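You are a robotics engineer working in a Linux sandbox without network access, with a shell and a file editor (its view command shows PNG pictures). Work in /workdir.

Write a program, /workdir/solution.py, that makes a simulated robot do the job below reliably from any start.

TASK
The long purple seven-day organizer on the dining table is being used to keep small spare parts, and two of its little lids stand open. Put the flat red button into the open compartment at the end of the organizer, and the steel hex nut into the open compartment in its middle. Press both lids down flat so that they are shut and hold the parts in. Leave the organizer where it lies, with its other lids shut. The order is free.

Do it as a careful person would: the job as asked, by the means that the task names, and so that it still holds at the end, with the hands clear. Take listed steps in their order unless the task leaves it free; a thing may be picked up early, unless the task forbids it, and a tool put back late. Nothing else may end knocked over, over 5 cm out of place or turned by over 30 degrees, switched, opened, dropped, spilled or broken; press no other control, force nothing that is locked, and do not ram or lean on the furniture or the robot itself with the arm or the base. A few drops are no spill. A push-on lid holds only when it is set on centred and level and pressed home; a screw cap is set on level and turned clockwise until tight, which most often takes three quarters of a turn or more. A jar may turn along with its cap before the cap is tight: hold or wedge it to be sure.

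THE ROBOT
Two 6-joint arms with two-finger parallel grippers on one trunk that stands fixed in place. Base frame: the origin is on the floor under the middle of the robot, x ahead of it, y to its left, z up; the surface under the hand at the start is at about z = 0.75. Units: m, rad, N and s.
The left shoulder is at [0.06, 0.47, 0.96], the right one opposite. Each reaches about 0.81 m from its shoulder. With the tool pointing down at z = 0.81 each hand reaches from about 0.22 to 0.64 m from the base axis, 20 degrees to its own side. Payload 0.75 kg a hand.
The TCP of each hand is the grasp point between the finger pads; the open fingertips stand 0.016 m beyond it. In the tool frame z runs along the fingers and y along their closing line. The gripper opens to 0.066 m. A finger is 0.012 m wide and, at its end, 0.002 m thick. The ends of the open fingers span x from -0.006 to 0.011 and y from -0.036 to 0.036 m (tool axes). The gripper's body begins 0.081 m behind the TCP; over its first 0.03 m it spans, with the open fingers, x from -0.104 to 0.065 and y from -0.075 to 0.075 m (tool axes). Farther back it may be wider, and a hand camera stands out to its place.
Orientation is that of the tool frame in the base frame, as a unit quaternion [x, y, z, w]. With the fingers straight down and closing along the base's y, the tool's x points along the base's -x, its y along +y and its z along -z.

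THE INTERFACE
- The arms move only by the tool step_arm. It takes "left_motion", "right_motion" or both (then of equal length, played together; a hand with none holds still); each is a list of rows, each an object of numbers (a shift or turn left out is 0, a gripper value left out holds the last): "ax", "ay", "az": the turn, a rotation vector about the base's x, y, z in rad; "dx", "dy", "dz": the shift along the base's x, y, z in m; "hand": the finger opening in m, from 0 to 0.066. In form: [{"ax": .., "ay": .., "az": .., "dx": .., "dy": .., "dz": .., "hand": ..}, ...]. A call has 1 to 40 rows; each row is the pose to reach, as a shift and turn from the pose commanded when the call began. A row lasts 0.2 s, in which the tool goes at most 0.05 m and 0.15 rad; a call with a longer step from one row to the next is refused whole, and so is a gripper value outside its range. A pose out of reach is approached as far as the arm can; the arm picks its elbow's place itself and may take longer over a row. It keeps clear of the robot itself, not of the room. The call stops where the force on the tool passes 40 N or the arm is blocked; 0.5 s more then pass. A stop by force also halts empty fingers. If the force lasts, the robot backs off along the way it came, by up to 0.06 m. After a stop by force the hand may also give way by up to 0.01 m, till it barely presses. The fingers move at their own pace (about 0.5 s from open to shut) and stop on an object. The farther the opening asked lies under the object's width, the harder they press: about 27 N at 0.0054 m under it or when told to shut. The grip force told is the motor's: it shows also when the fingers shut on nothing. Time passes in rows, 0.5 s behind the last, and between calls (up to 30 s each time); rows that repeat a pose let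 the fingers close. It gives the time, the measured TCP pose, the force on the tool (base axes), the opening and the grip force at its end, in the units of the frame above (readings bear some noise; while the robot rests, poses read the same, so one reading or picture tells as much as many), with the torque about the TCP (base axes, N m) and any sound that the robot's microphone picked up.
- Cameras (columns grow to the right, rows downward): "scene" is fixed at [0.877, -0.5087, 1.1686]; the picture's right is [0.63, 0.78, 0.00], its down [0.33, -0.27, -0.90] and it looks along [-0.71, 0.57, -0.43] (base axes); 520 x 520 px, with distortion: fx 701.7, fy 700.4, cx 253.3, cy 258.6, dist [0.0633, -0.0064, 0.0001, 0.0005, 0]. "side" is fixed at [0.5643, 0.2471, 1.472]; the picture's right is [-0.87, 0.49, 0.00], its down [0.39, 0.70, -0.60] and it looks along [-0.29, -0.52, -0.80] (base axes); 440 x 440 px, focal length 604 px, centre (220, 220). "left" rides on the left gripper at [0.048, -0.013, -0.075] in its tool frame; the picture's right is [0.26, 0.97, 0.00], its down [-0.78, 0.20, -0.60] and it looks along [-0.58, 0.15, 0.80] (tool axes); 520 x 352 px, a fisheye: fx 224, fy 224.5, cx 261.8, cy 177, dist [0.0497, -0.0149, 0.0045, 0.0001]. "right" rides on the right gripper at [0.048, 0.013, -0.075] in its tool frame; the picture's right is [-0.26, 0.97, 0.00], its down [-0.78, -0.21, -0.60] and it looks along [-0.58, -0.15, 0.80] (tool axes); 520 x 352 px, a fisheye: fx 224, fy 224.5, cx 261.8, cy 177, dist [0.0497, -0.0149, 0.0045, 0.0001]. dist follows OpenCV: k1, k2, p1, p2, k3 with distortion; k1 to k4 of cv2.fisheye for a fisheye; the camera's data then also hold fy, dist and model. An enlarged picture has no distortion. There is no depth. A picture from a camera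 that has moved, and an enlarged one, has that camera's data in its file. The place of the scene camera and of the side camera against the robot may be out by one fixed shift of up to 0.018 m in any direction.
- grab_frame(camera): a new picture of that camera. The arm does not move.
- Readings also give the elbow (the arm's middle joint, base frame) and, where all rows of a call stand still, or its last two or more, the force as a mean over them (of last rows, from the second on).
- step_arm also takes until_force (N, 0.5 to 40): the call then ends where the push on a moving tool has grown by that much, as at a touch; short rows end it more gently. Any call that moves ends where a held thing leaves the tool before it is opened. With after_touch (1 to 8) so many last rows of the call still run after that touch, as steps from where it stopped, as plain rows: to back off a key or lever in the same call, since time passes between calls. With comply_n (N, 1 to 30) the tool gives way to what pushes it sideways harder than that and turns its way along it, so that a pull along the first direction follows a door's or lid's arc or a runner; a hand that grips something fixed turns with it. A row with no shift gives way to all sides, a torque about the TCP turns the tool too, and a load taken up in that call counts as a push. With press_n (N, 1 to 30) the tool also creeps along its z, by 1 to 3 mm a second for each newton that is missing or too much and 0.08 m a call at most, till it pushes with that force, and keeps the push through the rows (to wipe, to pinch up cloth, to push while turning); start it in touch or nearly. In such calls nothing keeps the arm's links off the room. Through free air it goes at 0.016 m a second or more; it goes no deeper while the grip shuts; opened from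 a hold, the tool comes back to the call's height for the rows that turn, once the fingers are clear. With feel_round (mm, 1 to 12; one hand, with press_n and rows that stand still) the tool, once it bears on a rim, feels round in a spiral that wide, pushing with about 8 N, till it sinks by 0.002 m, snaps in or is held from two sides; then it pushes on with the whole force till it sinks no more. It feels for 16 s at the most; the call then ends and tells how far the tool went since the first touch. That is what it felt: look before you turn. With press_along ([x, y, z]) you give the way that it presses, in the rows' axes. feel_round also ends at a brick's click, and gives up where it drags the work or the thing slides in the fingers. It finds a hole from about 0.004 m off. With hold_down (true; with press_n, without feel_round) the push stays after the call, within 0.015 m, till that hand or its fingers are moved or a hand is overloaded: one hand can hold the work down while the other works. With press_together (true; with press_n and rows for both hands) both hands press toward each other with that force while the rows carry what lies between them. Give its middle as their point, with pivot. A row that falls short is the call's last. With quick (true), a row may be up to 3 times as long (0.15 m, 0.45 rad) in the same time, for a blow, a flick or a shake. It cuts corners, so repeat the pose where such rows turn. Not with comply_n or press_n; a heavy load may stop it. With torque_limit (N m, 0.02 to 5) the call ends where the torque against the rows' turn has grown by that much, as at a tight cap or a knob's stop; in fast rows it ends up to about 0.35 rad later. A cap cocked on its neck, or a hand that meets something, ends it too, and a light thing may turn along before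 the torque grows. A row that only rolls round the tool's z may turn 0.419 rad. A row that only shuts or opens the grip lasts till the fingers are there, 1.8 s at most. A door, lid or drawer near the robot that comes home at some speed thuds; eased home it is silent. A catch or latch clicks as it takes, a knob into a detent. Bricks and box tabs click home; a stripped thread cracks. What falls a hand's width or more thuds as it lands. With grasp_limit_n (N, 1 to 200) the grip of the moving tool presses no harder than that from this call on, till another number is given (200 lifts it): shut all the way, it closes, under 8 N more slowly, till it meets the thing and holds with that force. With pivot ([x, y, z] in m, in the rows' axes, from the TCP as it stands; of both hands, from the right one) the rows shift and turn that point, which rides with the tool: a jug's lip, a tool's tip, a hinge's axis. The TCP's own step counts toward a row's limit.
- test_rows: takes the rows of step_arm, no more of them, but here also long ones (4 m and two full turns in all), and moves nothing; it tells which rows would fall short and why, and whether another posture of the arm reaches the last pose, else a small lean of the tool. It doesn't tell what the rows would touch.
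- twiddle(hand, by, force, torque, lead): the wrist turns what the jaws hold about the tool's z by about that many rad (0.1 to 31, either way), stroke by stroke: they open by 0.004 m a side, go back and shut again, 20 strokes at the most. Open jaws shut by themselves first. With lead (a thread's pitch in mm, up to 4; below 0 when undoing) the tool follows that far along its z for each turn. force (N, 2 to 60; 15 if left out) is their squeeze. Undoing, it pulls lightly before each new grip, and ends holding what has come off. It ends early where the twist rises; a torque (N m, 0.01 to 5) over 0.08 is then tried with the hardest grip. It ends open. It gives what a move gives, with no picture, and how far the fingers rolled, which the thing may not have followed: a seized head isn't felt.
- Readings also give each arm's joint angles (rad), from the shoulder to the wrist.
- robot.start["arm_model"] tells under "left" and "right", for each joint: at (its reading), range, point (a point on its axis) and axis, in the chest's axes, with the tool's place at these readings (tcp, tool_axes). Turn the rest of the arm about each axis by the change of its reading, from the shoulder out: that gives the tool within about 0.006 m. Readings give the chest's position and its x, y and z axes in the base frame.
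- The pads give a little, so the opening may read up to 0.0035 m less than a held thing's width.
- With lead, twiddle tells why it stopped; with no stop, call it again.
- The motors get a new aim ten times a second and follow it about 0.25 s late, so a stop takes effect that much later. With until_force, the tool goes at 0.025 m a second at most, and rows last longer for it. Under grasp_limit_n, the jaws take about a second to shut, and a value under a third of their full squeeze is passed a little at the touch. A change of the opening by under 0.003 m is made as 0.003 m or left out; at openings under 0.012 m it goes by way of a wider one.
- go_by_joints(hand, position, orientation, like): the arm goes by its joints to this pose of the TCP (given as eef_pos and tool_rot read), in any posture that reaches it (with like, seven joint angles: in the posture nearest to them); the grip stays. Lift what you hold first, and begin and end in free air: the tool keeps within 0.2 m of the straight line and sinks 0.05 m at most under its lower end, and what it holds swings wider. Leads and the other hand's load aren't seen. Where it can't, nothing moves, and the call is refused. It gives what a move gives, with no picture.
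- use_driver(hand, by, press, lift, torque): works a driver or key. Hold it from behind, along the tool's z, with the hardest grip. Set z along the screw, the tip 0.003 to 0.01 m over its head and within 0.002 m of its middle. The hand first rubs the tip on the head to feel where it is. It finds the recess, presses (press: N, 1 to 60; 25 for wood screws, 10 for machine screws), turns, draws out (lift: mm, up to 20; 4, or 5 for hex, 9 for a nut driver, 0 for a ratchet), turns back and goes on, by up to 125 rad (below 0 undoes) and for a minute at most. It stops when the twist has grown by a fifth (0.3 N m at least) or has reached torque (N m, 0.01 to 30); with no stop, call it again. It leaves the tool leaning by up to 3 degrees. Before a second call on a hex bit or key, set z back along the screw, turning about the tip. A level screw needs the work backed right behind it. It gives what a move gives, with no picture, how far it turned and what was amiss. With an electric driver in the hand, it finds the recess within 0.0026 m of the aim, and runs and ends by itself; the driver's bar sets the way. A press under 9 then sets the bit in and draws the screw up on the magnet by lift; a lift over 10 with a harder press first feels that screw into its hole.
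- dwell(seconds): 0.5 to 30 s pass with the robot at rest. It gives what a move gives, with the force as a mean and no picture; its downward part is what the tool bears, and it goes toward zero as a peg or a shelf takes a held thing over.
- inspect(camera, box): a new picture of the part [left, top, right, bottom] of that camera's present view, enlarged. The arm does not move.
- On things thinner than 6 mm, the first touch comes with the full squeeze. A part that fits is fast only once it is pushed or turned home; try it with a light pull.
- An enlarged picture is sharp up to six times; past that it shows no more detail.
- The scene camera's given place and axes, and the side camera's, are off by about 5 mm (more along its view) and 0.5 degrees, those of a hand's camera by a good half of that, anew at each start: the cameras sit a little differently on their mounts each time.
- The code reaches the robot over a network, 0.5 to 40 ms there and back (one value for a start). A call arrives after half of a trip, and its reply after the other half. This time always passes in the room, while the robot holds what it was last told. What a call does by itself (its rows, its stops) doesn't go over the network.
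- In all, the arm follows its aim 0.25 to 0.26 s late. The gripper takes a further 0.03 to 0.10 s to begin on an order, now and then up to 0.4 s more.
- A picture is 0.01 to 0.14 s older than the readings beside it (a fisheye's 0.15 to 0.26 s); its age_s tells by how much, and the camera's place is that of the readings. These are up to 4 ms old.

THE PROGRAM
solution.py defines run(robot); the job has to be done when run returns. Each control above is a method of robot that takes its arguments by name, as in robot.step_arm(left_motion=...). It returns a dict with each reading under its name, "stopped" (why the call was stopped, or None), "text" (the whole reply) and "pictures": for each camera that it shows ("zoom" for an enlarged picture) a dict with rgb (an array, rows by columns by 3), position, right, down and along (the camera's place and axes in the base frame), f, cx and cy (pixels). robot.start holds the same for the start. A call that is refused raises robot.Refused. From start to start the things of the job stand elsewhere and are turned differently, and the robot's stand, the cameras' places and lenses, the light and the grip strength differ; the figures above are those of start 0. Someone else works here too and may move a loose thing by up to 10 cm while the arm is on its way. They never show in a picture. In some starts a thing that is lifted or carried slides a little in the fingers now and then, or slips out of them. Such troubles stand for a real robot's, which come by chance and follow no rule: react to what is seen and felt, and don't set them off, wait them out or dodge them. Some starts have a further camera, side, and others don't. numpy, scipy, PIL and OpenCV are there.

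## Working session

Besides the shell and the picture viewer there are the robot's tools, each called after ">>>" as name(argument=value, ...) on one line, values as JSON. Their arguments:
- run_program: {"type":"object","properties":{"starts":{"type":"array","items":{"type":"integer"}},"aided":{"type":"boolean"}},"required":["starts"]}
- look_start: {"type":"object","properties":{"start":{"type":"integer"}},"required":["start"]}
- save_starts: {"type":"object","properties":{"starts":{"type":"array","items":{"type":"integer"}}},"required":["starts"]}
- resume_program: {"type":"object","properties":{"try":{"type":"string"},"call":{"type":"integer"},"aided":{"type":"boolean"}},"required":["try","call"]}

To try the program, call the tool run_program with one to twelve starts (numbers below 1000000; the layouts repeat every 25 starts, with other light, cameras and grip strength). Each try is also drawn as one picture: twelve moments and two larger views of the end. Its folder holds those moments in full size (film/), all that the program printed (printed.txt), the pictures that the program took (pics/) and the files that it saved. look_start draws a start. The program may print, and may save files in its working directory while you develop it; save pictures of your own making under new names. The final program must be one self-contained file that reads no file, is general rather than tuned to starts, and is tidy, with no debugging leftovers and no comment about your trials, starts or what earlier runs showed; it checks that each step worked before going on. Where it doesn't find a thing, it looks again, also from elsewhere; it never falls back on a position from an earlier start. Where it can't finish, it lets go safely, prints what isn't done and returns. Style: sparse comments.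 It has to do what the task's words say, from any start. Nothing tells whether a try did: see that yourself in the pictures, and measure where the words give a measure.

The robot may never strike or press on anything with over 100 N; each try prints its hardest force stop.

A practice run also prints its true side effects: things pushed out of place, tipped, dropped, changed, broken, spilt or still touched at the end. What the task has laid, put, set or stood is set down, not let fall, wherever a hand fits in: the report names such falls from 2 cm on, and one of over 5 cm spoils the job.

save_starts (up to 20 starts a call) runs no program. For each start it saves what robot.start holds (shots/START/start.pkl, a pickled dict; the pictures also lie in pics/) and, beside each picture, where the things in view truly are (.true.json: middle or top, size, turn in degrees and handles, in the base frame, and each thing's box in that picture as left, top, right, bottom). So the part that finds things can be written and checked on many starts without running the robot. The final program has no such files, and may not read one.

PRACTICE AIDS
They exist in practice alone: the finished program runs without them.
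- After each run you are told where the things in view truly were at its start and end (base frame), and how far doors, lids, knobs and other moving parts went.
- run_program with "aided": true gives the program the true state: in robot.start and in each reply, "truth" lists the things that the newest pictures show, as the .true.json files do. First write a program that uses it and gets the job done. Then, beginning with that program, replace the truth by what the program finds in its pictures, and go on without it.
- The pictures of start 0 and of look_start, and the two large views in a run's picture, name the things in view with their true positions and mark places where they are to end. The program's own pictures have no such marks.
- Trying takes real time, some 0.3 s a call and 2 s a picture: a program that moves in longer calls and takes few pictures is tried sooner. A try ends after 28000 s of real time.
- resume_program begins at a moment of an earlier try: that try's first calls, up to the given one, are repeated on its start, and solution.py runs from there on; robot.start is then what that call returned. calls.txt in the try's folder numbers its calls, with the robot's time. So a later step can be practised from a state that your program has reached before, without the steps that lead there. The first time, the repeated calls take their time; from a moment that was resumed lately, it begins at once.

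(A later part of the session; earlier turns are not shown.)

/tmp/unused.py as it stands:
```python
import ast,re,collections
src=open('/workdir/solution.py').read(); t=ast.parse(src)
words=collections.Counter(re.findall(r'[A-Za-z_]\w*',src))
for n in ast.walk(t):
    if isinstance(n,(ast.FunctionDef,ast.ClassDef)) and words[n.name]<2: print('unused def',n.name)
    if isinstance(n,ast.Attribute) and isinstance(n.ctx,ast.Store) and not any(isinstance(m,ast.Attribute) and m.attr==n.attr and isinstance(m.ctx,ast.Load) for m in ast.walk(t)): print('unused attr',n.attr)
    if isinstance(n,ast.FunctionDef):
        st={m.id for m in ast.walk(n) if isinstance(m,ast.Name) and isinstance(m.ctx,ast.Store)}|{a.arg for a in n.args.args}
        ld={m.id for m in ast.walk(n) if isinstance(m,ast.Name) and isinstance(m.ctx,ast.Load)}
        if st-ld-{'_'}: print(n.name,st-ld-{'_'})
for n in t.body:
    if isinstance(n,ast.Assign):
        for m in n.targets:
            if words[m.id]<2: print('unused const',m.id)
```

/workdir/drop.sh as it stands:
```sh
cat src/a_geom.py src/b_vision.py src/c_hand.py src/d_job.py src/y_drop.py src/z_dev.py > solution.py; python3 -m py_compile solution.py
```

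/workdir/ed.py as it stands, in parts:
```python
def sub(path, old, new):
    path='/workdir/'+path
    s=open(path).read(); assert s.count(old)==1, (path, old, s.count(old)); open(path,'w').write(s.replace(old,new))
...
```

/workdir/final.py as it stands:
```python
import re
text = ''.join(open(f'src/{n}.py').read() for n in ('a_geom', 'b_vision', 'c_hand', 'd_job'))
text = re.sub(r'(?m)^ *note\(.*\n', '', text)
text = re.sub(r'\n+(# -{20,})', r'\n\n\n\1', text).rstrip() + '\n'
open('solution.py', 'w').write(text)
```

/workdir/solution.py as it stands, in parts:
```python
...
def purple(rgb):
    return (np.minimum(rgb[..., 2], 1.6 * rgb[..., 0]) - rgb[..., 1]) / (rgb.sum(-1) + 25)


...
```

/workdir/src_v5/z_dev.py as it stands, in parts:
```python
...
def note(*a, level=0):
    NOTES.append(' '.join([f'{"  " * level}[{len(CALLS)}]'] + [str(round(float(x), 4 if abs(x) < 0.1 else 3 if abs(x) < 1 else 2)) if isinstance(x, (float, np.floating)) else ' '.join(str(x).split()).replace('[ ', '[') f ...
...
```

>>> run_program(starts=[15,19,8])

```text
start 15: the program ran to its end; ended at 222 s after 216 calls; force stops 0; side effects: none; picture: runs/016_start15/film.png
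truly, at the start (base frame, m): lost button middle [0.426, 0.046, 0.752], turned 12.0 degrees; sunday cell of the evening pill organizer top [0.51, 0.047, 0.752], turned -90.0 degrees; hex nut middle [0.467, -0.223, 0.755], turned -81.0 degrees; wednesday cell of the evening pill organizer top [0.51, -0.061, 0.752], turned -90.0 degrees; sunday lid of the evening pill organizer middle [0.545, 0.047, 0.802], turned to 110.0 degrees (shut 0.0, open 110.0); wednesday lid of the evening pill organizer middle [0.545, -0.061, 0.802], turned to 110.0 degrees (shut 0.0, open 110.0); monday lid of the evening pill organizer middle [0.505, 0.011, 0.776], turned to -0.0 degrees (shut 0.0, open 110.0); tuesday lid of the evening pill organizer middle [0.505, -0.025, 0.776], turned to -0.0 degrees (shut 0.0, open 110.0); saturday lid of the evening pill organizer middle [0.505, -0.169, 0.776], turned to -0.0 degrees (shut 0.0, open 110.0); friday lid of the evening pill organizer middle [0.505, -0.133, 0.776], turned to -0.0 degrees (shut 0.0, open 110.0); thursday lid of the evening pill organizer middle [0.505, -0.097, 0.776], turned to -0.0 degrees (shut 0.0, open 110.0); evening pill organizer middle [0.51, -0.061, 0.762], turned -90.0 degrees; fork middle [0.5, -0.341, 0.752], turned 0.0 degrees; bunch of keys middle [0.62, 0.25, 0.753], turned -90.0 degrees
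truly, at the end (base frame, m): lost button middle [0.513, 0.046, 0.755], turned -32.0 degrees; sunday cell of the evening pill organizer top [0.512, 0.049, 0.752], turned -90.0 degrees; hex nut middle [0.482, -0.05, 0.76], turned -91.0 degrees; wednesday cell of the evening pill organizer top [0.511, -0.059, 0.752], turned -90.0 degrees; sunday lid of the evening pill organizer middle [0.507, 0.049, 0.776], turned to -0.0 degrees (shut 0.0, open 110.0); wednesday lid of the evening pill organizer middle [0.546, -0.06, 0.802], turned to 110.0 degrees (shut 0.0, open 110.0); fork middle [0.5, -0.341, 0.752], turned 0.0 degrees; saturday lid of the evening pill organizer middle [0.505, -0.167, 0.776], turned to -0.0 degrees (shut 0.0, open 110.0); friday lid of the evening pill organizer middle [0.505, -0.131, 0.776], turned to -0.0 degrees (shut 0.0, open 110.0); thursday lid of the evening pill organizer middle [0.506, -0.095, 0.776], turned to -0.0 degrees (shut 0.0, open 110.0); sausage middle [0.561, -0.539, 0.767]; dinner plate middle [0.56, -0.541, 0.763], turned -90.0 degrees; bunch of keys middle [0.62, 0.25, 0.753], turned -90.0 degrees; evening pill organizer middle [0.511, -0.059, 0.762], turned -90.0 degrees; tuesday lid of the evening pill organizer middle [0.506, -0.023, 0.776], turned to -0.0 degrees (shut 0.0, open 110.0); monday lid of the evening pill organizer middle [0.506, 0.013, 0.776], turned to -0.0 degrees (shut 0.0, open 110.0)
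truly, parts that move: sunday lid of the evening pill organizer turns from 0 (shut) to 110 (open) degrees: 110 at the start, -0 to 110 on the way, -0 at the end; wednesday lid of the evening pill organizer turns from 0 (shut) to 110 (open) degrees: 110 at the start, 110 to 110 on the way, 110 at the end; monday lid of the evening pill organizer turns from 0 (shut) to 110 (open) degrees: -0 at the start, -0 to -0 on the way, -0 at the end; tuesday lid of the evening pill organizer turns from 0 (shut) to 110 (open) degrees: -0 at the start, -0 to -0 on the way, -0 at the end; saturday lid of the evening pill organizer turns from 0 (shut) to 110 (open) degrees: -0 at the start, -0 to -0 on the way, -0 at the end; friday lid of the evening pill organizer turns from 0 (shut) to 110 (open) degrees: -0 at the start, -0 to -0 on the way, -0 at the end; thursday lid of the evening pill organizer turns from 0 (shut) to 110 (open) degrees: -0 at the start, -0 to -0 on the way, -0 at the end
filled before False
A step failed: the red button is not where it was seen
filled after True
filled before False
A step failed: test drop
A step failed: test drop
A step failed: the left hand cannot get at the hex nut
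A step failed: the left hand cannot get at the hex nut
A step failed: the left hand cannot get at the hex nut
A step failed: the left hand cannot get at the hex nut
A step failed: the left hand cannot get at the hex nut
A step failed: the left hand cannot get at the hex nut
A step failed: the left hand cannot get at the hex nut
A step failed: the left hand cannot get at the hex nut
Not done: the hex nut is not in its compartment, and the lid is left open.

start 19: the program ran to its end; ended at 255 s after 228 calls; force stops 0; side effects: none; picture: runs/016_start19/film.png
truly, at the start (base frame, m): lost button middle [0.383, -0.023, 0.752], turned -75.0 degrees; sunday cell of the evening pill organizer top [0.51, -0.056, 0.752], turned -90.0 degrees; hex nut middle [0.427, -0.28, 0.755], turned 151.0 degrees; wednesday cell of the evening pill organizer top [0.51, -0.164, 0.752], turned -90.0 degrees; sunday lid of the evening pill organizer middle [0.545, -0.056, 0.802], turned to 110.0 degrees (shut 0.0, open 110.0); wednesday lid of the evening pill organizer middle [0.545, -0.164, 0.802], turned to 110.0 degrees (shut 0.0, open 110.0); monday lid of the evening pill organizer middle [0.505, -0.092, 0.776], turned to -0.0 degrees (shut 0.0, open 110.0); tuesday lid of the evening pill organizer middle [0.505, -0.128, 0.776], turned to -0.0 degrees (shut 0.0, open 110.0); friday lid of the evening pill organizer middle [0.505, -0.236, 0.776], turned to -0.0 degrees (shut 0.0, open 110.0); thursday lid of the evening pill organizer middle [0.505, -0.2, 0.776], turned to -0.0 degrees (shut 0.0, open 110.0); saturday lid of the evening pill organizer middle [0.505, -0.272, 0.776], turned to -0.0 degrees (shut 0.0, open 110.0); evening pill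 organizer middle [0.51, -0.164, 0.762], turned -90.0 degrees; fork middle [0.5, -0.444, 0.752], turned 0.0 degrees; bunch of keys middle [0.62, 0.25, 0.753], turned -90.0 degrees; apple middle [0.703, -0.122, 0.788], turned -91.0 degrees
truly, at the end (base frame, m): lost button middle [0.514, -0.058, 0.755], turned -37.0 degrees; sunday cell of the evening pill organizer top [0.513, -0.058, 0.752], turned -91.0 degrees; hex nut middle [0.517, -0.161, 0.758], turned -31.0 degrees; wednesday cell of the evening pill organizer top [0.511, -0.166, 0.752], turned -91.0 degrees; sunday lid of the evening pill organizer middle [0.508, -0.058, 0.776], turned to -0.0 degrees (shut 0.0, open 110.0); wednesday lid of the evening pill organizer middle [0.506, -0.166, 0.776], turned to -0.0 degrees (shut 0.0, open 110.0); saturday lid of the evening pill organizer middle [0.505, -0.274, 0.776], turned to -0.0 degrees (shut 0.0, open 110.0); friday lid of the evening pill organizer middle [0.505, -0.238, 0.776], turned to -0.0 degrees (shut 0.0, open 110.0); thursday lid of the evening pill organizer middle [0.506, -0.202, 0.776], turned to -0.0 degrees (shut 0.0, open 110.0); fork middle [0.5, -0.444, 0.752], turned 0.0 degrees; evening pill organizer middle [0.511, -0.166, 0.762], turned -91.0 degrees; tuesday lid of the evening pill organizer middle [0.507, -0.13, 0.776], turned to -0.0 degrees (shut 0.0, open 110.0); monday lid of the evening pill organizer middle [0.507, -0.094, 0.776], turned to -0.0 degrees (shut 0.0, open 110.0); bunch of keys middle [0.62, 0.25, 0.753], turned -90.0 degrees
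truly, parts that move: sunday lid of the evening pill organizer turns from 0 (shut) to 110 (open) degrees: 110 at the start, -0 to 110 on the way, -0 at the end; wednesday lid of the evening pill organizer turns from 0 (shut) to 110 (open) degrees: 110 at the start, -0 to 110 on the way, -0 at the end; monday lid of the evening pill organizer turns from 0 (shut) to 110 (open) degrees: -0 at the start, -0 to -0 on the way, -0 at the end; tuesday lid of the evening pill organizer turns from 0 (shut) to 110 (open) degrees: -0 at the start, -0 to -0 on the way, -0 at the end; friday lid of the evening pill organizer turns from 0 (shut) to 110 (open) degrees: -0 at the start, -0 to -0 on the way, -0 at the end; thursday lid of the evening pill organizer turns from 0 (shut) to 110 (open) degrees: -0 at the start, -0 to -0 on the way, -0 at the end; saturday lid of the evening pill organizer turns from 0 (shut) to 110 (open) degrees: -0 at the start, -0 to -0 on the way, -0 at the end
filled before False
filled after True
filled before False
A step failed: test drop
A step failed: test drop
A step failed: test drop
filled after True

start 8: the program ran to its end; ended at 235 s after 207 calls; force stops 0; side effects: none; picture: runs/016_start8/film.png
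truly, at the start (base frame, m): lost button middle [0.375, 0.108, 0.752], turned -150.0 degrees; sunday cell of the evening pill organizer top [0.46, 0.014, 0.752], turned -90.0 degrees; hex nut middle [0.403, -0.172, 0.755], turned 117.0 degrees; wednesday cell of the evening pill organizer top [0.46, -0.094, 0.752], turned -90.0 degrees; sunday lid of the evening pill organizer middle [0.495, 0.014, 0.802], turned to 110.0 degrees (shut 0.0, open 110.0); wednesday lid of the evening pill organizer middle [0.495, -0.094, 0.802], turned to 110.0 degrees (shut 0.0, open 110.0); monday lid of the evening pill organizer middle [0.455, -0.022, 0.776], turned to -0.0 degrees (shut 0.0, open 110.0); saturday lid of the evening pill organizer middle [0.455, -0.202, 0.776], turned to -0.0 degrees (shut 0.0, open 110.0); friday lid of the evening pill organizer middle [0.455, -0.166, 0.776], turned to -0.0 degrees (shut 0.0, open 110.0); tuesday lid of the evening pill organizer middle [0.455, -0.058, 0.776], turned to -0.0 degrees (shut 0.0, open 110.0); thursday lid of the evening pill organizer middle [0.455, -0.13, 0.776], turned to -0.0 degrees (shut 0.0, open 110.0); evening pill organizer middle [0.46, -0.094, 0.762], turned -90.0 degrees; fork middle [0.45, -0.374, 0.752], turned 0.0 degrees; bunch of keys middle [0.57, 0.3, 0.753], turned -90.0 degrees; apple middle [0.653, -0.072, 0.788], turned -91.0 degrees; apple middle [0.71, -0.14, 0.782], turned -78.0 degrees
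truly, at the end (base frame, m): lost button middle [0.463, 0.011, 0.755], turned 169.0 degrees; sunday cell of the evening pill organizer top [0.464, 0.014, 0.752], turned -91.0 degrees; hex nut middle [0.466, -0.094, 0.763], turned -91.0 degrees; wednesday cell of the evening pill organizer top [0.462, -0.094, 0.752], turned -91.0 degrees; sunday lid of the evening pill organizer middle [0.459, 0.014, 0.776], turned to -0.0 degrees (shut 0.0, open 110.0); wednesday lid of the evening pill organizer middle [0.457, -0.094, 0.776], turned to -0.0 degrees (shut 0.0, open 110.0); fork middle [0.45, -0.374, 0.752], turned 0.0 degrees; saturday lid of the evening pill organizer middle [0.455, -0.202, 0.776], turned to -0.0 degrees (shut 0.0, open 110.0); friday lid of the evening pill organizer middle [0.456, -0.166, 0.776], turned to -0.0 degrees (shut 0.0, open 110.0); thursday lid of the evening pill organizer middle [0.456, -0.13, 0.776], turned to -0.0 degrees (shut 0.0, open 110.0); bunch of keys middle [0.57, 0.3, 0.753], turned -90.0 degrees; evening pill organizer middle [0.462, -0.094, 0.762], turned -91.0 degrees; tuesday lid of the evening pill organizer middle [0.458, -0.058, 0.776], turned to -0.0 degrees (shut 0.0, open 110.0); sausage middle [0.511, -0.572, 0.767]; dinner plate middle [0.51, -0.574, 0.763], turned -90.0 degrees; monday lid of the evening pill organizer middle [0.459, -0.022, 0.776], turned to -0.0 degrees (shut 0.0, open 110.0)
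truly, parts that move: sunday lid of the evening pill organizer turns from 0 (shut) to 110 (open) degrees: 110 at the start, -0 to 110 on the way, -0 at the end; wednesday lid of the evening pill organizer turns from 0 (shut) to 110 (open) degrees: 110 at the start, -0 to 110 on the way, -0 at the end; monday lid of the evening pill organizer turns from 0 (shut) to 110 (open) degrees: -0 at the start, -0 to -0 on the way, -0 at the end; saturday lid of the evening pill organizer turns from 0 (shut) to 110 (open) degrees: -0 at the start, -0 to -0 on the way, -0 at the end; friday lid of the evening pill organizer turns from 0 (shut) to 110 (open) degrees: -0 at the start, -0 to -0 on the way, -0 at the end; tuesday lid of the evening pill organizer turns from 0 (shut) to 110 (open) degrees: -0 at the start, -0 to -0 on the way, -0 at the end; thursday lid of the evening pill organizer turns from 0 (shut) to 110 (open) degrees: -0 at the start, -0 to -0 on the way, -0 at the end
filled before False
filled after True
filled before False
A step failed: test drop
A step failed: test drop
filled after True
```

```bash
cd /workdir && grep -h "filled" runs/016_*/notes.txt | tr '\n' ';'; echo; awk '/DROP/{n++} n==2' runs/016_start8/notes.txt | grep -E "StandingNut|grip|held|part at" | cut -c1-100 | head -14
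cat > /tmp/e6.py <<'EOF'
import sys; sys.path.insert(0,'/workdir')
from ed import *
sub('src/d_job.py',"        note('filled', (seen & within).sum(), (seen & within & (purple(rgb) < 0.02) & (rgb.max(-1) > 80)).sum())\n","")
EOF
python3 /tmp/e6.py; python3 final.py && python3 -m py_compile solution.py && awk 'length > 120 {print NR": "length": "$0}' solution.py; python3 /tmp/unused.py | tr '\n' ';'; grep -n -i "note\b\|drop\|pickle\|truth\|open(" solution.py
```

```text
[5] filled 1009 0;[55] filled 1009 248;[80] filled 1009 0;[5] filled 1009 0;[55] filled 1009 255;[75] filled 1009 0;[209] filled 1009 208;[6] filled 1009 0;[53] filled 1009 233;[76] filled 1009 0;[189] filled 1009 110;
[141] find StandingNut 0.422 0.826 19 [17. 10.6 0.2]
[141] find StandingNut 0.365 0.0 0 [29.5 20.6 0. ]
[141] find StandingNut 0.11 0.458 22 [7.7 -1.6 0.4]
[142] find StandingNut 0.542 0.0 0 [3. 108.7 0. ]
[142] find StandingNut 0.388 0.0 0 [3.8 120.2 0. ]
[143] find StandingNut 0.464 0.0 0 [3.4 30.3 0. ]
[143] find StandingNut 0.207 0.0 0 [5.3 45.6 0. ]
[143] find StandingNut 0.0564 0.0 0 [16.7 23.4 0. ]
[152] find StandingNut 0.82 1.0 48 [-75.4 -41.2 0.2]
[155] find StandingNut 0.57 1.0 48 [-75.5 -41.7 -1.6]
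[158] find StandingNut 0.644 1.0 48 [-75.2 -41.5 -1.6]
[162] find StandingNut 0.698 1.0 48 [-75. -41.5 -1.2]
[163] grip 0.0094 33.2
[165] held 0.0094 1.0 (0, 0, 0) [0.9 -0.1 1.5] [-0.7 0.5 -57.3]
points {'reach'};measure {'P'};refine {'n', 'self', 'found', 'reach', 'size', 'uv', 'view', 'P'};refine {'self', 'found', 'size', 'P'};edges {'eye'};refine {'n', 'reach', 'view', 'uv'};edges {'eye'};search_organizer {'self'};park {'self'};points {'reach'};
```

>>> run_program(starts=[101,104,107,110,112,113,114,118,120,121,123,145])

```text
start 101: the program ran to its end; ended at 165 s after 136 calls; force stops 0; side effects: none; picture: runs/017_start101/film.png
truly, at the start (base frame, m): lost button middle [0.396, 0.079, 0.752], turned -129.0 degrees; sunday cell of the evening pill organizer top [0.46, -0.023, 0.752], turned -90.0 degrees; hex nut middle [0.389, -0.21, 0.755], turned -20.0 degrees; wednesday cell of the evening pill organizer top [0.46, -0.131, 0.752], turned -90.0 degrees; sunday lid of the evening pill organizer middle [0.495, -0.023, 0.802], turned to 110.0 degrees (shut 0.0, open 110.0); wednesday lid of the evening pill organizer middle [0.495, -0.131, 0.802], turned to 110.0 degrees (shut 0.0, open 110.0); friday lid of the evening pill organizer middle [0.455, -0.203, 0.776], turned to -0.0 degrees (shut 0.0, open 110.0); saturday lid of the evening pill organizer middle [0.455, -0.239, 0.776], turned to -0.0 degrees (shut 0.0, open 110.0); thursday lid of the evening pill organizer middle [0.455, -0.167, 0.776], turned to -0.0 degrees (shut 0.0, open 110.0); tuesday lid of the evening pill organizer middle [0.455, -0.095, 0.776], turned to -0.0 degrees (shut 0.0, open 110.0); evening pill organizer middle [0.46, -0.131, 0.762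], turned -90.0 degrees; monday lid of the evening pill organizer middle [0.455, -0.059, 0.776], turned to -0.0 degrees (shut 0.0, open 110.0); fork middle [0.45, -0.411, 0.752], turned 0.0 degrees; apple middle [0.653, -0.122, 0.788], turned -91.0 degrees; apple middle [0.71, -0.19, 0.782], turned -78.0 degrees; fruit bowl middle [0.7, -0.15, 0.788], turned -90.0 degrees
truly, at the end (base frame, m): lost button middle [0.457, -0.032, 0.755], turned -175.0 degrees; sunday cell of the evening pill organizer top [0.455, -0.027, 0.752], turned -90.0 degrees; hex nut middle [0.457, -0.135, 0.758], turned 60.0 degrees; wednesday cell of the evening pill organizer top [0.456, -0.135, 0.752], turned -90.0 degrees; sunday lid of the evening pill organizer middle [0.45, -0.027, 0.776], turned to -0.0 degrees (shut 0.0, open 110.0); wednesday lid of the evening pill organizer middle [0.451, -0.135, 0.776], turned to -0.0 degrees (shut 0.0, open 110.0); saturday lid of the evening pill organizer middle [0.451, -0.243, 0.776], turned to -0.0 degrees (shut 0.0, open 110.0); friday lid of the evening pill organizer middle [0.451, -0.207, 0.776], turned to -0.0 degrees (shut 0.0, open 110.0); fork middle [0.45, -0.411, 0.752], turned 0.0 degrees; thursday lid of the evening pill organizer middle [0.451, -0.171, 0.776], turned to -0.0 degrees (shut 0.0, open 110.0); evening pill organizer middle [0.456, -0.135, 0.762], turned -90.0 degrees; tuesday lid of the evening pill organizer middle [0.45, -0.099, 0.776], turned to -0.0 degrees (shut 0.0, open 110.0); bunch of keys middle [0.57, 0.25, 0.753], turned -90.0 degrees; monday lid of the evening pill organizer middle [0.45, -0.063, 0.776], turned to -0.0 degrees (shut 0.0, open 110.0); sausage middle [0.511, -0.609, 0.767]; dinner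 plate middle [0.51, -0.611, 0.763], turned -90.0 degrees
truly, parts that move: sunday lid of the evening pill organizer turns from 0 (shut) to 110 (open) degrees: 110 at the start, -0 to 110 on the way, -0 at the end; wednesday lid of the evening pill organizer turns from 0 (shut) to 110 (open) degrees: 110 at the start, -0 to 110 on the way, -0 at the end; friday lid of the evening pill organizer turns from 0 (shut) to 110 (open) degrees: -0 at the start, -0 to -0 on the way, -0 at the end; saturday lid of the evening pill organizer turns from 0 (shut) to 110 (open) degrees: -0 at the start, -0 to -0 on the way, -0 at the end; thursday lid of the evening pill organizer turns from 0 (shut) to 110 (open) degrees: -0 at the start, -0 to -0 on the way, -0 at the end; tuesday lid of the evening pill organizer turns from 0 (shut) to 110 (open) degrees: -0 at the start, -0 to -0 on the way, -0 at the end; monday lid of the evening pill organizer turns from 0 (shut) to 110 (open) degrees: -0 at the start, -0 to -0 on the way, -0 at the end
A step failed: the red button is not where it was seen

start 104: the program ran to its end; ended at 129 s after 118 calls; force stops 0; side effects: none; picture: runs/017_start104/film.png
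truly, at the start (base frame, m): lost button middle [0.411, -0.007, 0.752], turned 126.0 degrees; sunday cell of the evening pill organizer top [0.51, -0.08, 0.752], turned -90.0 degrees; hex nut middle [0.424, -0.303, 0.755], turned 8.0 degrees; wednesday cell of the evening pill organizer top [0.51, -0.188, 0.752], turned -90.0 degrees; sunday lid of the evening pill organizer middle [0.545, -0.08, 0.802], turned to 110.0 degrees (shut 0.0, open 110.0); wednesday lid of the evening pill organizer middle [0.545, -0.188, 0.802], turned to 110.0 degrees (shut 0.0, open 110.0); saturday lid of the evening pill organizer middle [0.505, -0.296, 0.776], turned to -0.0 degrees (shut 0.0, open 110.0); friday lid of the evening pill organizer middle [0.505, -0.26, 0.776], turned to -0.0 degrees (shut 0.0, open 110.0); thursday lid of the evening pill organizer middle [0.505, -0.224, 0.776], turned to -0.0 degrees (shut 0.0, open 110.0); evening pill organizer middle [0.51, -0.188, 0.762], turned -90.0 degrees; tuesday lid of the evening pill organizer middle [0.505, -0.152, 0.776], turned to -0.0 degrees (shut 0.0, open 110.0); fork middle [0.5, -0.468, 0.752], turned 0.0 degrees; monday lid of the evening pill organizer middle [0.505, -0.116, 0.776], turned to -0.0 degrees (shut 0.0, open 110.0); apple middle [0.703, -0.122, 0.788], turned -91.0 degrees; bunch of keys middle [0.62, 0.25, 0.753], turned -90.0 degrees; apple middle [0.76, -0.19, 0.782], turned -78.0 degrees
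truly, at the end (base frame, m): lost button middle [0.509, -0.081, 0.755], turned 167.0 degrees; sunday cell of the evening pill organizer top [0.505, -0.082, 0.752], turned -89.0 degrees; hex nut middle [0.509, -0.189, 0.758], turned 62.0 degrees; wednesday cell of the evening pill organizer top [0.507, -0.19, 0.752], turned -89.0 degrees; sunday lid of the evening pill organizer middle [0.5, -0.082, 0.776], turned to -0.0 degrees (shut 0.0, open 110.0); wednesday lid of the evening pill organizer middle [0.502, -0.19, 0.776], turned to -0.0 degrees (shut 0.0, open 110.0); saturday lid of the evening pill organizer middle [0.504, -0.298, 0.776], turned to -0.0 degrees (shut 0.0, open 110.0); friday lid of the evening pill organizer middle [0.503, -0.262, 0.776], turned to -0.0 degrees (shut 0.0, open 110.0); thursday lid of the evening pill organizer middle [0.502, -0.226, 0.776], turned to -0.0 degrees (shut 0.0, open 110.0); evening pill organizer middle [0.507, -0.19, 0.762], turned -89.0 degrees; tuesday lid of the evening pill organizer middle [0.501, -0.154, 0.776], turned to -0.0 degrees (shut 0.0, open 110.0); fork middle [0.5, -0.468, 0.752], turned 0.0 degrees; monday lid of the evening pill organizer middle [0.501, -0.118, 0.776], turned to -0.0 degrees (shut 0.0, open 110.0); bunch of keys middle [0.62, 0.25, 0.753], turned -90.0 degrees
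truly, parts that move: sunday lid of the evening pill organizer turns from 0 (shut) to 110 (open) degrees: 110 at the start, -0 to 110 on the way, -0 at the end; wednesday lid of the evening pill organizer turns from 0 (shut) to 110 (open) degrees: 110 at the start, 0 to 110 on the way, -0 at the end; saturday lid of the evening pill organizer turns from 0 (shut) to 110 (open) degrees: -0 at the start, -0 to -0 on the way, -0 at the end; friday lid of the evening pill organizer turns from 0 (shut) to 110 (open) degrees: -0 at the start, -0 to -0 on the way, -0 at the end; thursday lid of the evening pill organizer turns from 0 (shut) to 110 (open) degrees: -0 at the start, -0 to -0 on the way, -0 at the end; tuesday lid of the evening pill organizer turns from 0 (shut) to 110 (open) degrees: -0 at the start, -0 to -0 on the way, -0 at the end; monday lid of the evening pill organizer turns from 0 (shut) to 110 (open) degrees: -0 at the start, -0 to -0 on the way, -0 at the end

start 107: the program ran to its end; ended at 192 s after 167 calls; force stops 0; side effects: none; picture: runs/017_start107/film.png
truly, at the start (base frame, m): lost button middle [0.49, 0.097, 0.752], turned -64.0 degrees; sunday cell of the evening pill organizer top [0.56, 0.153, 0.752], turned -90.0 degrees; hex nut middle [0.479, -0.152, 0.755], turned 165.0 degrees; wednesday cell of the evening pill organizer top [0.56, 0.045, 0.752], turned -90.0 degrees; sunday lid of the evening pill organizer middle [0.595, 0.153, 0.802], turned to 110.0 degrees (shut 0.0, open 110.0); wednesday lid of the evening pill organizer middle [0.595, 0.045, 0.802], turned to 110.0 degrees (shut 0.0, open 110.0); monday lid of the evening pill organizer middle [0.555, 0.117, 0.776], turned to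 -0.0 degrees (shut 0.0, open 110.0); tuesday lid of the evening pill organizer middle [0.555, 0.081, 0.776], turned to -0.0 degrees (shut 0.0, open 110.0); saturday lid of the evening pill organizer middle [0.555, -0.063, 0.776], turned to -0.0 degrees (shut 0.0, open 110.0); friday lid of the evening pill organizer middle [0.555, -0.027, 0.776], turned to -0.0 degrees (shut 0.0, open 110.0); thursday lid of the evening pill organizer middle [0.555, 0.009, 0.776], turned to -0.0 degrees (shut 0.0, open 110.0); evening pill organizer middle [0.56, 0.045, 0.762], turned -90.0 degrees
truly, at the end (base frame, m): lost button middle [0.557, 0.153, 0.755], turned -130.0 degrees; sunday cell of the evening pill organizer top [0.556, 0.155, 0.752], turned -90.0 degrees; hex nut middle [0.563, 0.047, 0.758], turned 178.0 degrees; wednesday cell of the evening pill organizer top [0.557, 0.047, 0.752], turned -90.0 degrees; sunday lid of the evening pill organizer middle [0.551, 0.155, 0.776], turned to -0.0 degrees (shut 0.0, open 110.0); wednesday lid of the evening pill organizer middle [0.552, 0.047, 0.776], turned to -0.0 degrees (shut 0.0, open 110.0); fork middle [0.55, -0.235, 0.752], turned 0.0 degrees; monday lid of the evening pill organizer middle [0.551, 0.119, 0.776], turned to -0.0 degrees (shut 0.0, open 110.0); sausage middle [0.611, -0.434, 0.767]; dinner plate middle [0.61, -0.435, 0.763], turned -90.0 degrees; tuesday lid of the evening pill organizer middle [0.552, 0.083, 0.776], turned to -0.0 degrees (shut 0.0, open 110.0); saturday lid of the evening pill organizer middle [0.553, -0.061, 0.776], turned to -0.0 degrees (shut 0.0, open 110.0); bunch of keys middle [0.67, 0.35, 0.753], turned -90.0 degrees; evening pill organizer middle [0.557, 0.047, 0.762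], turned -90.0 degrees; friday lid of the evening pill organizer middle [0.552, -0.025, 0.776], turned to -0.0 degrees (shut 0.0, open 110.0)
truly, parts that move: sunday lid of the evening pill organizer turns from 0 (shut) to 110 (open) degrees: 110 at the start, -0 to 110 on the way, -0 at the end; wednesday lid of the evening pill organizer turns from 0 (shut) to 110 (open) degrees: 110 at the start, -0 to 110 on the way, -0 at the end; monday lid of the evening pill organizer turns from 0 (shut) to 110 (open) degrees: -0 at the start, -0 to -0 on the way, -0 at the end; tuesday lid of the evening pill organizer turns from 0 (shut) to 110 (open) degrees: -0 at the start, -0 to -0 on the way, -0 at the end; saturday lid of the evening pill organizer turns from 0 (shut) to 110 (open) degrees: -0 at the start, -0 to -0 on the way, -0 at the end; friday lid of the evening pill organizer turns from 0 (shut) to 110 (open) degrees: -0 at the start, -0 to -0 on the way, -0 at the end; thursday lid of the evening pill organizer turns from 0 (shut) to 110 (open) degrees: -0 at the start, -0 to -0 on the way, -0 at the end
A step failed: the red button is not where it was seen
A step failed: the organizer was not seen where it was expected

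start 110: the program ran to its end; ended at 143 s after 121 calls; force stops 0; side effects: none; picture: runs/017_start110/film.png
truly, at the start (base frame, m): lost button middle [0.433, 0.041, 0.752], turned -112.0 degrees; sunday cell of the evening pill organizer top [0.51, 0.018, 0.752], turned -90.0 degrees; hex nut middle [0.484, -0.249, 0.755], turned -69.0 degrees; wednesday cell of the evening pill organizer top [0.51, -0.09, 0.752], turned -90.0 degrees; sunday lid of the evening pill organizer middle [0.545, 0.018, 0.802], turned to 110.0 degrees (shut 0.0, open 110.0); wednesday lid of the evening pill organizer middle [0.545, -0.09, 0.802], turned to 110.0 degrees (shut 0.0, open 110.0); thursday lid of the evening pill organizer middle [0.505, -0.126, 0.776], turned to -0.0 degrees (shut 0.0, open 110.0); friday lid of the evening pill organizer middle [0.505, -0.162, 0.776], turned to -0.0 degrees (shut 0.0, open 110.0); saturday lid of the evening pill organizer middle [0.505, -0.198, 0.776], turned to -0.0 degrees (shut 0.0, open 110.0); tuesday lid of the evening pill organizer middle [0.505, -0.054, 0.776], turned to -0.0 degrees (shut 0.0, open 110.0); evening pill organizer middle [0.51, -0.09, 0.762], turned -90.0 degrees; monday lid of the evening pill organizer middle [0.505, -0.018, 0.776], turned to -0.0 degrees (shut 0.0, open 110.0); fork middle [0.5, -0.37, 0.752], turned 0.0 degrees
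truly, at the end (base frame, m): lost button middle [0.512, 0.013, 0.755], turned 167.0 degrees; sunday cell of the evening pill organizer top [0.508, 0.019, 0.752], turned -90.0 degrees; hex nut middle [0.511, -0.09, 0.758], turned -58.0 degrees; wednesday cell of the evening pill organizer top [0.508, -0.089, 0.752], turned -90.0 degrees; sunday lid of the evening pill organizer middle [0.503, 0.019, 0.776], turned to -0.0 degrees (shut 0.0, open 110.0); wednesday lid of the evening pill organizer middle [0.503, -0.089, 0.776], turned to -0.0 degrees (shut 0.0, open 110.0); fork middle [0.5, -0.37, 0.752], turned 0.0 degrees; saturday lid of the evening pill organizer middle [0.502, -0.197, 0.776], turned to -0.0 degrees (shut 0.0, open 110.0); friday lid of the evening pill organizer middle [0.502, -0.161, 0.776], turned to -0.0 degrees (shut 0.0, open 110.0); thursday lid of the evening pill organizer middle [0.503, -0.125, 0.776], turned to -0.0 degrees (shut 0.0, open 110.0); evening pill organizer middle [0.508, -0.089, 0.762], turned -90.0 degrees; tuesday lid of the evening pill organizer middle [0.503, -0.053, 0.776], turned to -0.0 degrees (shut 0.0, open 110.0); dinner plate middle [0.56, -0.57, 0.763], turned -90.0 degrees; monday lid of the evening pill organizer middle [0.503, -0.017, 0.776], turned to -0.0 degrees (shut 0.0, open 110.0); bunch of keys middle [0.67, 0.25, 0.753], turned -90.0 degrees
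truly, parts that move: sunday lid of the evening pill organizer turns from 0 (shut) to 110 (open) degrees: 110 at the start, -0 to 110 on the way, -0 at the end; wednesday lid of the evening pill organizer turns from 0 (shut) to 110 (open) degrees: 110 at the start, -0 to 110 on the way, -0 at the end; thursday lid of the evening pill organizer turns from 0 (shut) to 110 (open) degrees: -0 at the start, -0 to -0 on the way, -0 at the end; friday lid of the evening pill organizer turns from 0 (shut) to 110 (open) degrees: -0 at the start, -0 to -0 on the way, -0 at the end; saturday lid of the evening pill organizer turns from 0 (shut) to 110 (open) degrees: -0 at the start, -0 to -0 on the way, -0 at the end; tuesday lid of the evening pill organizer turns from 0 (shut) to 110 (open) degrees: -0 at the start, -0 to -0 on the way, -0 at the end; monday lid of the evening pill organizer turns from 0 (shut) to 110 (open) degrees: -0 at the start, -0 to -0 on the way, -0 at the end

start 112: the program ran to its end; ended at 128 s after 121 calls; force stops 0; side effects: none; picture: runs/017_start112/film.png
truly, at the start (base frame, m): lost button middle [0.355, 0.012, 0.752], turned 122.0 degrees; sunday cell of the evening pill organizer top [0.46, -0.029, 0.752], turned -90.0 degrees; hex nut middle [0.405, -0.275, 0.755], turned -114.0 degrees; wednesday cell of the evening pill organizer top [0.46, -0.137, 0.752], turned -90.0 degrees; sunday lid of the evening pill organizer middle [0.495, -0.029, 0.802], turned to 110.0 degrees (shut 0.0, open 110.0); wednesday lid of the evening pill organizer middle [0.495, -0.137, 0.802], turned to 110.0 degrees (shut 0.0, open 110.0); saturday lid of the evening pill organizer middle [0.455, -0.245, 0.776],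 turned to -0.0 degrees (shut 0.0, open 110.0); friday lid of the evening pill organizer middle [0.455, -0.209, 0.776], turned to -0.0 degrees (shut 0.0, open 110.0); thursday lid of the evening pill organizer middle [0.455, -0.173, 0.776], turned to -0.0 degrees (shut 0.0, open 110.0); tuesday lid of the evening pill organizer middle [0.455, -0.101, 0.776], turned to -0.0 degrees (shut 0.0, open 110.0); evening pill organizer middle [0.46, -0.137, 0.762], turned -90.0 degrees; monday lid of the evening pill organizer middle [0.455, -0.065, 0.776], turned to -0.0 degrees (shut 0.0, open 110.0); fork middle [0.45, -0.417, 0.752], turned 0.0 degrees; apple middle [0.653, -0.122, 0.788], turned -91.0 degrees; apple middle [0.71, -0.19, 0.782], turned -78.0 degrees; fruit bowl middle [0.7, -0.15, 0.788], turned -90.0 degrees
truly, at the end (base frame, m): lost button middle [0.457, -0.031, 0.755], turned 153.0 degrees; sunday cell of the evening pill organizer top [0.456, -0.032, 0.752], turned -90.0 degrees; hex nut middle [0.457, -0.139, 0.758], turned -60.0 degrees; wednesday cell of the evening pill organizer top [0.456, -0.14, 0.752], turned -90.0 degrees; sunday lid of the evening pill organizer middle [0.451, -0.032, 0.776], turned to -0.0 degrees (shut 0.0, open 110.0); wednesday lid of the evening pill organizer middle [0.451, -0.14, 0.776], turned to -0.0 degrees (shut 0.0, open 110.0); saturday lid of the evening pill organizer middle [0.452, -0.248, 0.776], turned to -0.0 degrees (shut 0.0, open 110.0); friday lid of the evening pill organizer middle [0.452, -0.212, 0.776], turned to -0.0 degrees (shut 0.0, open 110.0); fork middle [0.45, -0.417, 0.752], turned 0.0 degrees; thursday lid of the evening pill organizer middle [0.452, -0.176, 0.776], turned to -0.0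 degrees (shut 0.0, open 110.0); evening pill organizer middle [0.456, -0.14, 0.762], turned -90.0 degrees; tuesday lid of the evening pill organizer middle [0.451, -0.104, 0.776], turned to -0.0 degrees (shut 0.0, open 110.0); bunch of keys middle [0.57, 0.25, 0.753], turned -90.0 degrees; monday lid of the evening pill organizer middle [0.451, -0.068, 0.776], turned to -0.0 degrees (shut 0.0, open 110.0); sausage middle [0.511, -0.615, 0.767]; dinner plate middle [0.51, -0.617, 0.763], turned -90.0 degrees
truly, parts that move: sunday lid of the evening pill organizer turns from 0 (shut) to 110 (open) degrees: 110 at the start, -0 to 110 on the way, -0 at the end; wednesday lid of the evening pill organizer turns from 0 (shut) to 110 (open) degrees: 110 at the start, -0 to 110 on the way, -0 at the end; saturday lid of the evening pill organizer turns from 0 (shut) to 110 (open) degrees: -0 at the start, -0 to -0 on the way, -0 at the end; friday lid of the evening pill organizer turns from 0 (shut) to 110 (open) degrees: -0 at the start, -0 to -0 on the way, -0 at the end; thursday lid of the evening pill organizer turns from 0 (shut) to 110 (open) degrees: -0 at the start, -0 to -0 on the way, -0 at the end; tuesday lid of the evening pill organizer turns from 0 (shut) to 110 (open) degrees: -0 at the start, -0 to -0 on the way, -0 at the end; monday lid of the evening pill organizer turns from 0 (shut) to 110 (open) degrees: -0 at the start, -0 to -0 on the way, -0 at the end

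start 113: the program ran to its end; ended at 151 s after 134 calls; force stops 0; side effects: none; picture: runs/017_start113/film.png
truly, at the start (base frame, m): lost button middle [0.415, 0.047, 0.752], turned -134.0 degrees; sunday cell of the evening pill organizer top [0.483, 0.018, 0.752], turned -90.0 degrees; hex nut middle [0.374, -0.208, 0.755], turned -162.0 degrees; wednesday cell of the evening pill organizer top [0.483, -0.09, 0.752], turned -90.0 degrees; sunday lid of the evening pill organizer middle [0.518, 0.018, 0.802], turned to 110.0 degrees (shut 0.0, open 110.0); wednesday lid of the evening pill organizer middle [0.518, -0.09, 0.802], turned to 110.0 degrees (shut 0.0, open 110.0); saturday lid of the evening pill organizer middle [0.478, -0.198, 0.776], turned to -0.0 degrees (shut 0.0, open 110.0); friday lid of the evening pill organizer middle [0.478, -0.162, 0.776], turned to -0.0 degrees (shut 0.0, open 110.0); thursday lid of the evening pill organizer middle [0.478, -0.126, 0.776], turned to -0.0 degrees (shut 0.0, open 110.0); tuesday lid of the evening pill organizer middle [0.478, -0.054, 0.776], turned to -0.0 degrees (shut 0.0, open 110.0); evening pill organizer middle [0.483, -0.09, 0.762], turned -90.0 degrees; monday lid of the evening pill organizer middle [0.478, -0.018, 0.776], turned to -0.0 degrees (shut 0.0, open 110.0); fork middle [0.473, -0.37, 0.752], turned 0.0 degrees; apple middle [0.703, -0.122, 0.788], turned -91.0 degrees; bunch of keys middle [0.62, 0.25, 0.753], turned -90.0 degrees; fruit bowl middle [0.75, -0.15, 0.788], turned -90.0 degrees
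truly, at the end (base frame, m): lost button middle [0.484, 0.015, 0.755], turned -173.0 degrees; sunday cell of the evening pill organizer top [0.481, 0.02, 0.752], turned -90.0 degrees; hex nut middle [0.488, -0.085, 0.758], turned -118.0 degrees; wednesday cell of the evening pill organizer top [0.482, -0.088, 0.752], turned -90.0 degrees; sunday lid of the evening pill organizer middle [0.476, 0.02, 0.776], turned to -0.0 degrees (shut 0.0, open 110.0); wednesday lid of the evening pill organizer middle [0.477, -0.088, 0.776], turned to -0.0 degrees (shut 0.0, open 110.0); fork middle [0.473, -0.37, 0.752], turned 0.0 degrees; saturday lid of the evening pill organizer middle [0.477, -0.196, 0.776], turned to -0.0 degrees (shut 0.0, open 110.0); friday lid of the evening pill organizer middle [0.477, -0.16, 0.776], turned to -0.0 degrees (shut 0.0, open 110.0); thursday lid of the evening pill organizer middle [0.477, -0.124, 0.776], turned to -0.0 degrees (shut 0.0, open 110.0); evening pill organizer middle [0.482, -0.088, 0.762], turned -90.0 degrees; tuesday lid of the evening pill organizer middle [0.477, -0.052, 0.776], turned to -0.0 degrees (shut 0.0, open 110.0); sausage middle [0.534, -0.568, 0.767]; dinner plate middle [0.533, -0.57, 0.763], turned -90.0 degrees; bunch of keys middle [0.62, 0.25, 0.753], turned -90.0 degrees; monday lid of the evening pill organizer middle [0.476, -0.016, 0.776], turned to -0.0 degrees (shut 0.0, open 110.0)
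truly, parts that move: sunday lid of the evening pill organizer turns from 0 (shut) to 110 (open) degrees: 110 at the start, -0 to 110 on the way, -0 at the end; wednesday lid of the evening pill organizer turns from 0 (shut) to 110 (open) degrees: 110 at the start, -0 to 110 on the way, -0 at the end; saturday lid of the evening pill organizer turns from 0 (shut) to 110 (open) degrees: -0 at the start, -0 to -0 on the way, -0 at the end; friday lid of the evening pill organizer turns from 0 (shut) to 110 (open) degrees: -0 at the start, -0 to -0 on the way, -0 at the end; thursday lid of the evening pill organizer turns from 0 (shut) to 110 (open) degrees: -0 at the start, -0 to -0 on the way, -0 at the end; tuesday lid of the evening pill organizer turns from 0 (shut) to 110 (open) degrees: -0 at the start, -0 to -0 on the way, -0 at the end; monday lid of the evening pill organizer turns from 0 (shut) to 110 (open) degrees: -0 at the start, -0 to -0 on the way, -0 at the end
A step failed: the hex nut is not where it was seen

start 114: the program ran to its end; ended at 129 s after 122 calls; force stops 0; side effects: none; picture: runs/017_start114/film.png
truly, at the start (base frame, m): lost button middle [0.44, 0.136, 0.752], turned 7.0 degrees; sunday cell of the evening pill organizer top [0.56, 0.155, 0.752], turned -90.0 degrees; hex nut middle [0.423, -0.12, 0.755], turned -98.0 degrees; wednesday cell of the evening pill organizer top [0.56, 0.047, 0.752], turned -90.0 degrees; sunday lid of the evening pill organizer middle [0.595, 0.155, 0.802], turned to 110.0 degrees (shut 0.0, open 110.0); wednesday lid of the evening pill organizer middle [0.595, 0.047, 0.802], turned to 110.0 degrees (shut 0.0, open 110.0); monday lid of the evening pill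 organizer middle [0.555, 0.119, 0.776], turned to -0.0 degrees (shut 0.0, open 110.0); tuesday lid of the evening pill organizer middle [0.555, 0.083, 0.776], turned to -0.0 degrees (shut 0.0, open 110.0); evening pill organizer middle [0.56, 0.047, 0.762], turned -90.0 degrees; thursday lid of the evening pill organizer middle [0.555, 0.011, 0.776], turned to -0.0 degrees (shut 0.0, open 110.0); friday lid of the evening pill organizer middle [0.555, -0.025, 0.776], turned to -0.0 degrees (shut 0.0, open 110.0); saturday lid of the evening pill organizer middle [0.555, -0.061, 0.776], turned to -0.0 degrees (shut 0.0, open 110.0); bunch of keys middle [0.67, 0.45, 0.753], turned -90.0 degrees; apple middle [0.753, 0.078, 0.788], turned -91.0 degrees
truly, at the end (base frame, m): lost button middle [0.557, 0.157, 0.755], turned -43.0 degrees; sunday cell of the evening pill organizer top [0.555, 0.159, 0.752], turned -90.0 degrees; hex nut middle [0.561, 0.052, 0.758], turned -124.0 degrees; wednesday cell of the evening pill organizer top [0.556, 0.051, 0.752], turned -90.0 degrees; sunday lid of the evening pill organizer middle [0.55, 0.159, 0.776], turned to -0.0 degrees (shut 0.0, open 110.0); wednesday lid of the evening pill organizer middle [0.551, 0.051, 0.776], turned to -0.0 degrees (shut 0.0, open 110.0); fork middle [0.55, -0.233, 0.752], turned 0.0 degrees; monday lid of the evening pill organizer middle [0.551, 0.123, 0.776], turned to -0.0 degrees (shut 0.0, open 110.0); sausage middle [0.611, -0.431, 0.767]; dinner plate middle [0.61, -0.433, 0.763], turned -90.0 degrees; tuesday lid of the evening pill organizer middle [0.551, 0.087, 0.776], turned to -0.0 degrees (shut 0.0, open 110.0); saturday lid of the evening pill organizer middle [0.552, -0.057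, 0.776], turned to -0.0 degrees (shut 0.0, open 110.0); evening pill organizer middle [0.556, 0.051, 0.762], turned -90.0 degrees; bunch of keys middle [0.67, 0.45, 0.753], turned -90.0 degrees; thursday lid of the evening pill organizer middle [0.551, 0.015, 0.776], turned to -0.0 degrees (shut 0.0, open 110.0)
truly, parts that move: sunday lid of the evening pill organizer turns from 0 (shut) to 110 (open) degrees: 110 at the start, -0 to 110 on the way, -0 at the end; wednesday lid of the evening pill organizer turns from 0 (shut) to 110 (open) degrees: 110 at the start, -0 to 110 on the way, -0 at the end; monday lid of the evening pill organizer turns from 0 (shut) to 110 (open) degrees: -0 at the start, -0 to -0 on the way, -0 at the end; tuesday lid of the evening pill organizer turns from 0 (shut) to 110 (open) degrees: -0 at the start, -0 to -0 on the way, -0 at the end; thursday lid of the evening pill organizer turns from 0 (shut) to 110 (open) degrees: -0 at the start, -0 to -0 on the way, -0 at the end; friday lid of the evening pill organizer turns from 0 (shut) to 110 (open) degrees: -0 at the start, -0 to -0 on the way, -0 at the end; saturday lid of the evening pill organizer turns from 0 (shut) to 110 (open) degrees: -0 at the start, -0 to -0 on the way, -0 at the end

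start 118: the program ran to its end; ended at 136 s after 127 calls; force stops 1, the hardest at 40 N; side effects: none; picture: runs/017_start118/film.png
truly, at the start (base frame, m): lost button middle [0.335, -0.061, 0.752], turned 108.0 degrees; sunday cell of the evening pill organizer top [0.46, -0.068, 0.752], turned -90.0 degrees; hex nut middle [0.432, -0.335, 0.755], turned 139.0 degrees; wednesday cell of the evening pill organizer top [0.46, -0.176, 0.752], turned -90.0 degrees; sunday lid of the evening pill organizer middle [0.495, -0.068, 0.802], turned to 110.0 degrees (shut 0.0, open 110.0); wednesday lid of the evening pill organizer middle [0.495, -0.176, 0.802], turned to 110.0 degrees (shut 0.0, open 110.0); monday lid of the evening pill organizer middle [0.455, -0.104, 0.776], turned to -0.0 degrees (shut 0.0, open 110.0); saturday lid of the evening pill organizer middle [0.455, -0.284, 0.776], turned to -0.0 degrees (shut 0.0, open 110.0); friday lid of the evening pill organizer middle [0.455, -0.248, 0.776], turned to -0.0 degrees (shut 0.0, open 110.0); tuesday lid of the evening pill organizer middle [0.455, -0.14, 0.776], turned to -0.0 degrees (shut 0.0, open 110.0); thursday lid of the evening pill organizer middle [0.455, -0.212, 0.776], turned to -0.0 degrees (shut 0.0, open 110.0); evening pill organizer middle [0.46, -0.176, 0.762], turned -90.0 degrees; fork middle [0.45, -0.456, 0.752], turned 0.0 degrees; apple middle [0.653, -0.122, 0.788], turned -91.0 degrees; bunch of keys middle [0.57, 0.25, 0.753], turned -90.0 degrees; fruit bowl middle [0.7, -0.15, 0.788], turned -90.0 degrees
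truly, at the end (base frame, m): lost button middle [0.459, -0.069, 0.755], turned 139.0 degrees; sunday cell of the evening pill organizer top [0.458, -0.07, 0.752], turned -90.0 degrees; hex nut middle [0.459, -0.177, 0.758], turned -179.0 degrees; wednesday cell of the evening pill organizer top [0.458, -0.178, 0.752], turned -90.0 degrees; sunday lid of the evening pill organizer middle [0.453, -0.07, 0.776], turned to -0.0 degrees (shut 0.0, open 110.0); wednesday lid of the evening pill organizer middle [0.453, -0.178, 0.776], turned to -0.0 degrees (shut 0.0, open 110.0); saturday lid of the evening pill organizer middle [0.453, -0.286, 0.776], turned to -0.0 degrees (shut 0.0, open 110.0); friday lid of the evening pill organizer middle [0.453, -0.25, 0.776], turned to -0.0 degrees (shut 0.0, open 110.0); thursday lid of the evening pill organizer middle [0.453, -0.214, 0.776], turned to -0.0 degrees (shut 0.0, open 110.0); fork middle [0.45, -0.456, 0.752], turned 0.0 degrees; evening pill organizer middle [0.458, -0.178, 0.762], turned -90.0 degrees; tuesday lid of the evening pill organizer middle [0.453, -0.142, 0.776], turned to -0.0 degrees (shut 0.0, open 110.0); monday lid of the evening pill organizer middle [0.453, -0.106, 0.776], turned to -0.0 degrees (shut 0.0, open 110.0); bunch of keys middle [0.57, 0.25, 0.753], turned -90.0 degrees; dinner plate middle [0.51, -0.656, 0.763], turned -90.0 degrees
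truly, parts that move: sunday lid of the evening pill organizer turns from 0 (shut) to 110 (open) degrees: 110 at the start, -0 to 110 on the way, -0 at the end; wednesday lid of the evening pill organizer turns from 0 (shut) to 110 (open) degrees: 110 at the start, -0 to 110 on the way, -0 at the end; monday lid of the evening pill organizer turns from 0 (shut) to 110 (open) degrees: -0 at the start, -0 to -0 on the way, -0 at the end; saturday lid of the evening pill organizer turns from 0 (shut) to 110 (open) degrees: -0 at the start, -0 to -0 on the way, -0 at the end; friday lid of the evening pill organizer turns from 0 (shut) to 110 (open) degrees: -0 at the start, -0 to -0 on the way, -0 at the end; tuesday lid of the evening pill organizer turns from 0 (shut) to 110 (open) degrees: -0 at the start, -0 to -0 on the way, -0 at the end; thursday lid of the evening pill organizer turns from 0 (shut) to 110 (open) degrees: -0 at the start, -0 to -0 on the way, -0 at the end
A step failed: the right arm was stopped: stopped in row 3 (right hand): the force on the tool passed its limit at 40 N (the readings are from after the stop); the commanded pose is now the measured one

start 120: the program ran to its end; ended at 164 s after 139 calls; force stops 0; side effects: none; picture: runs/017_start120/film.png
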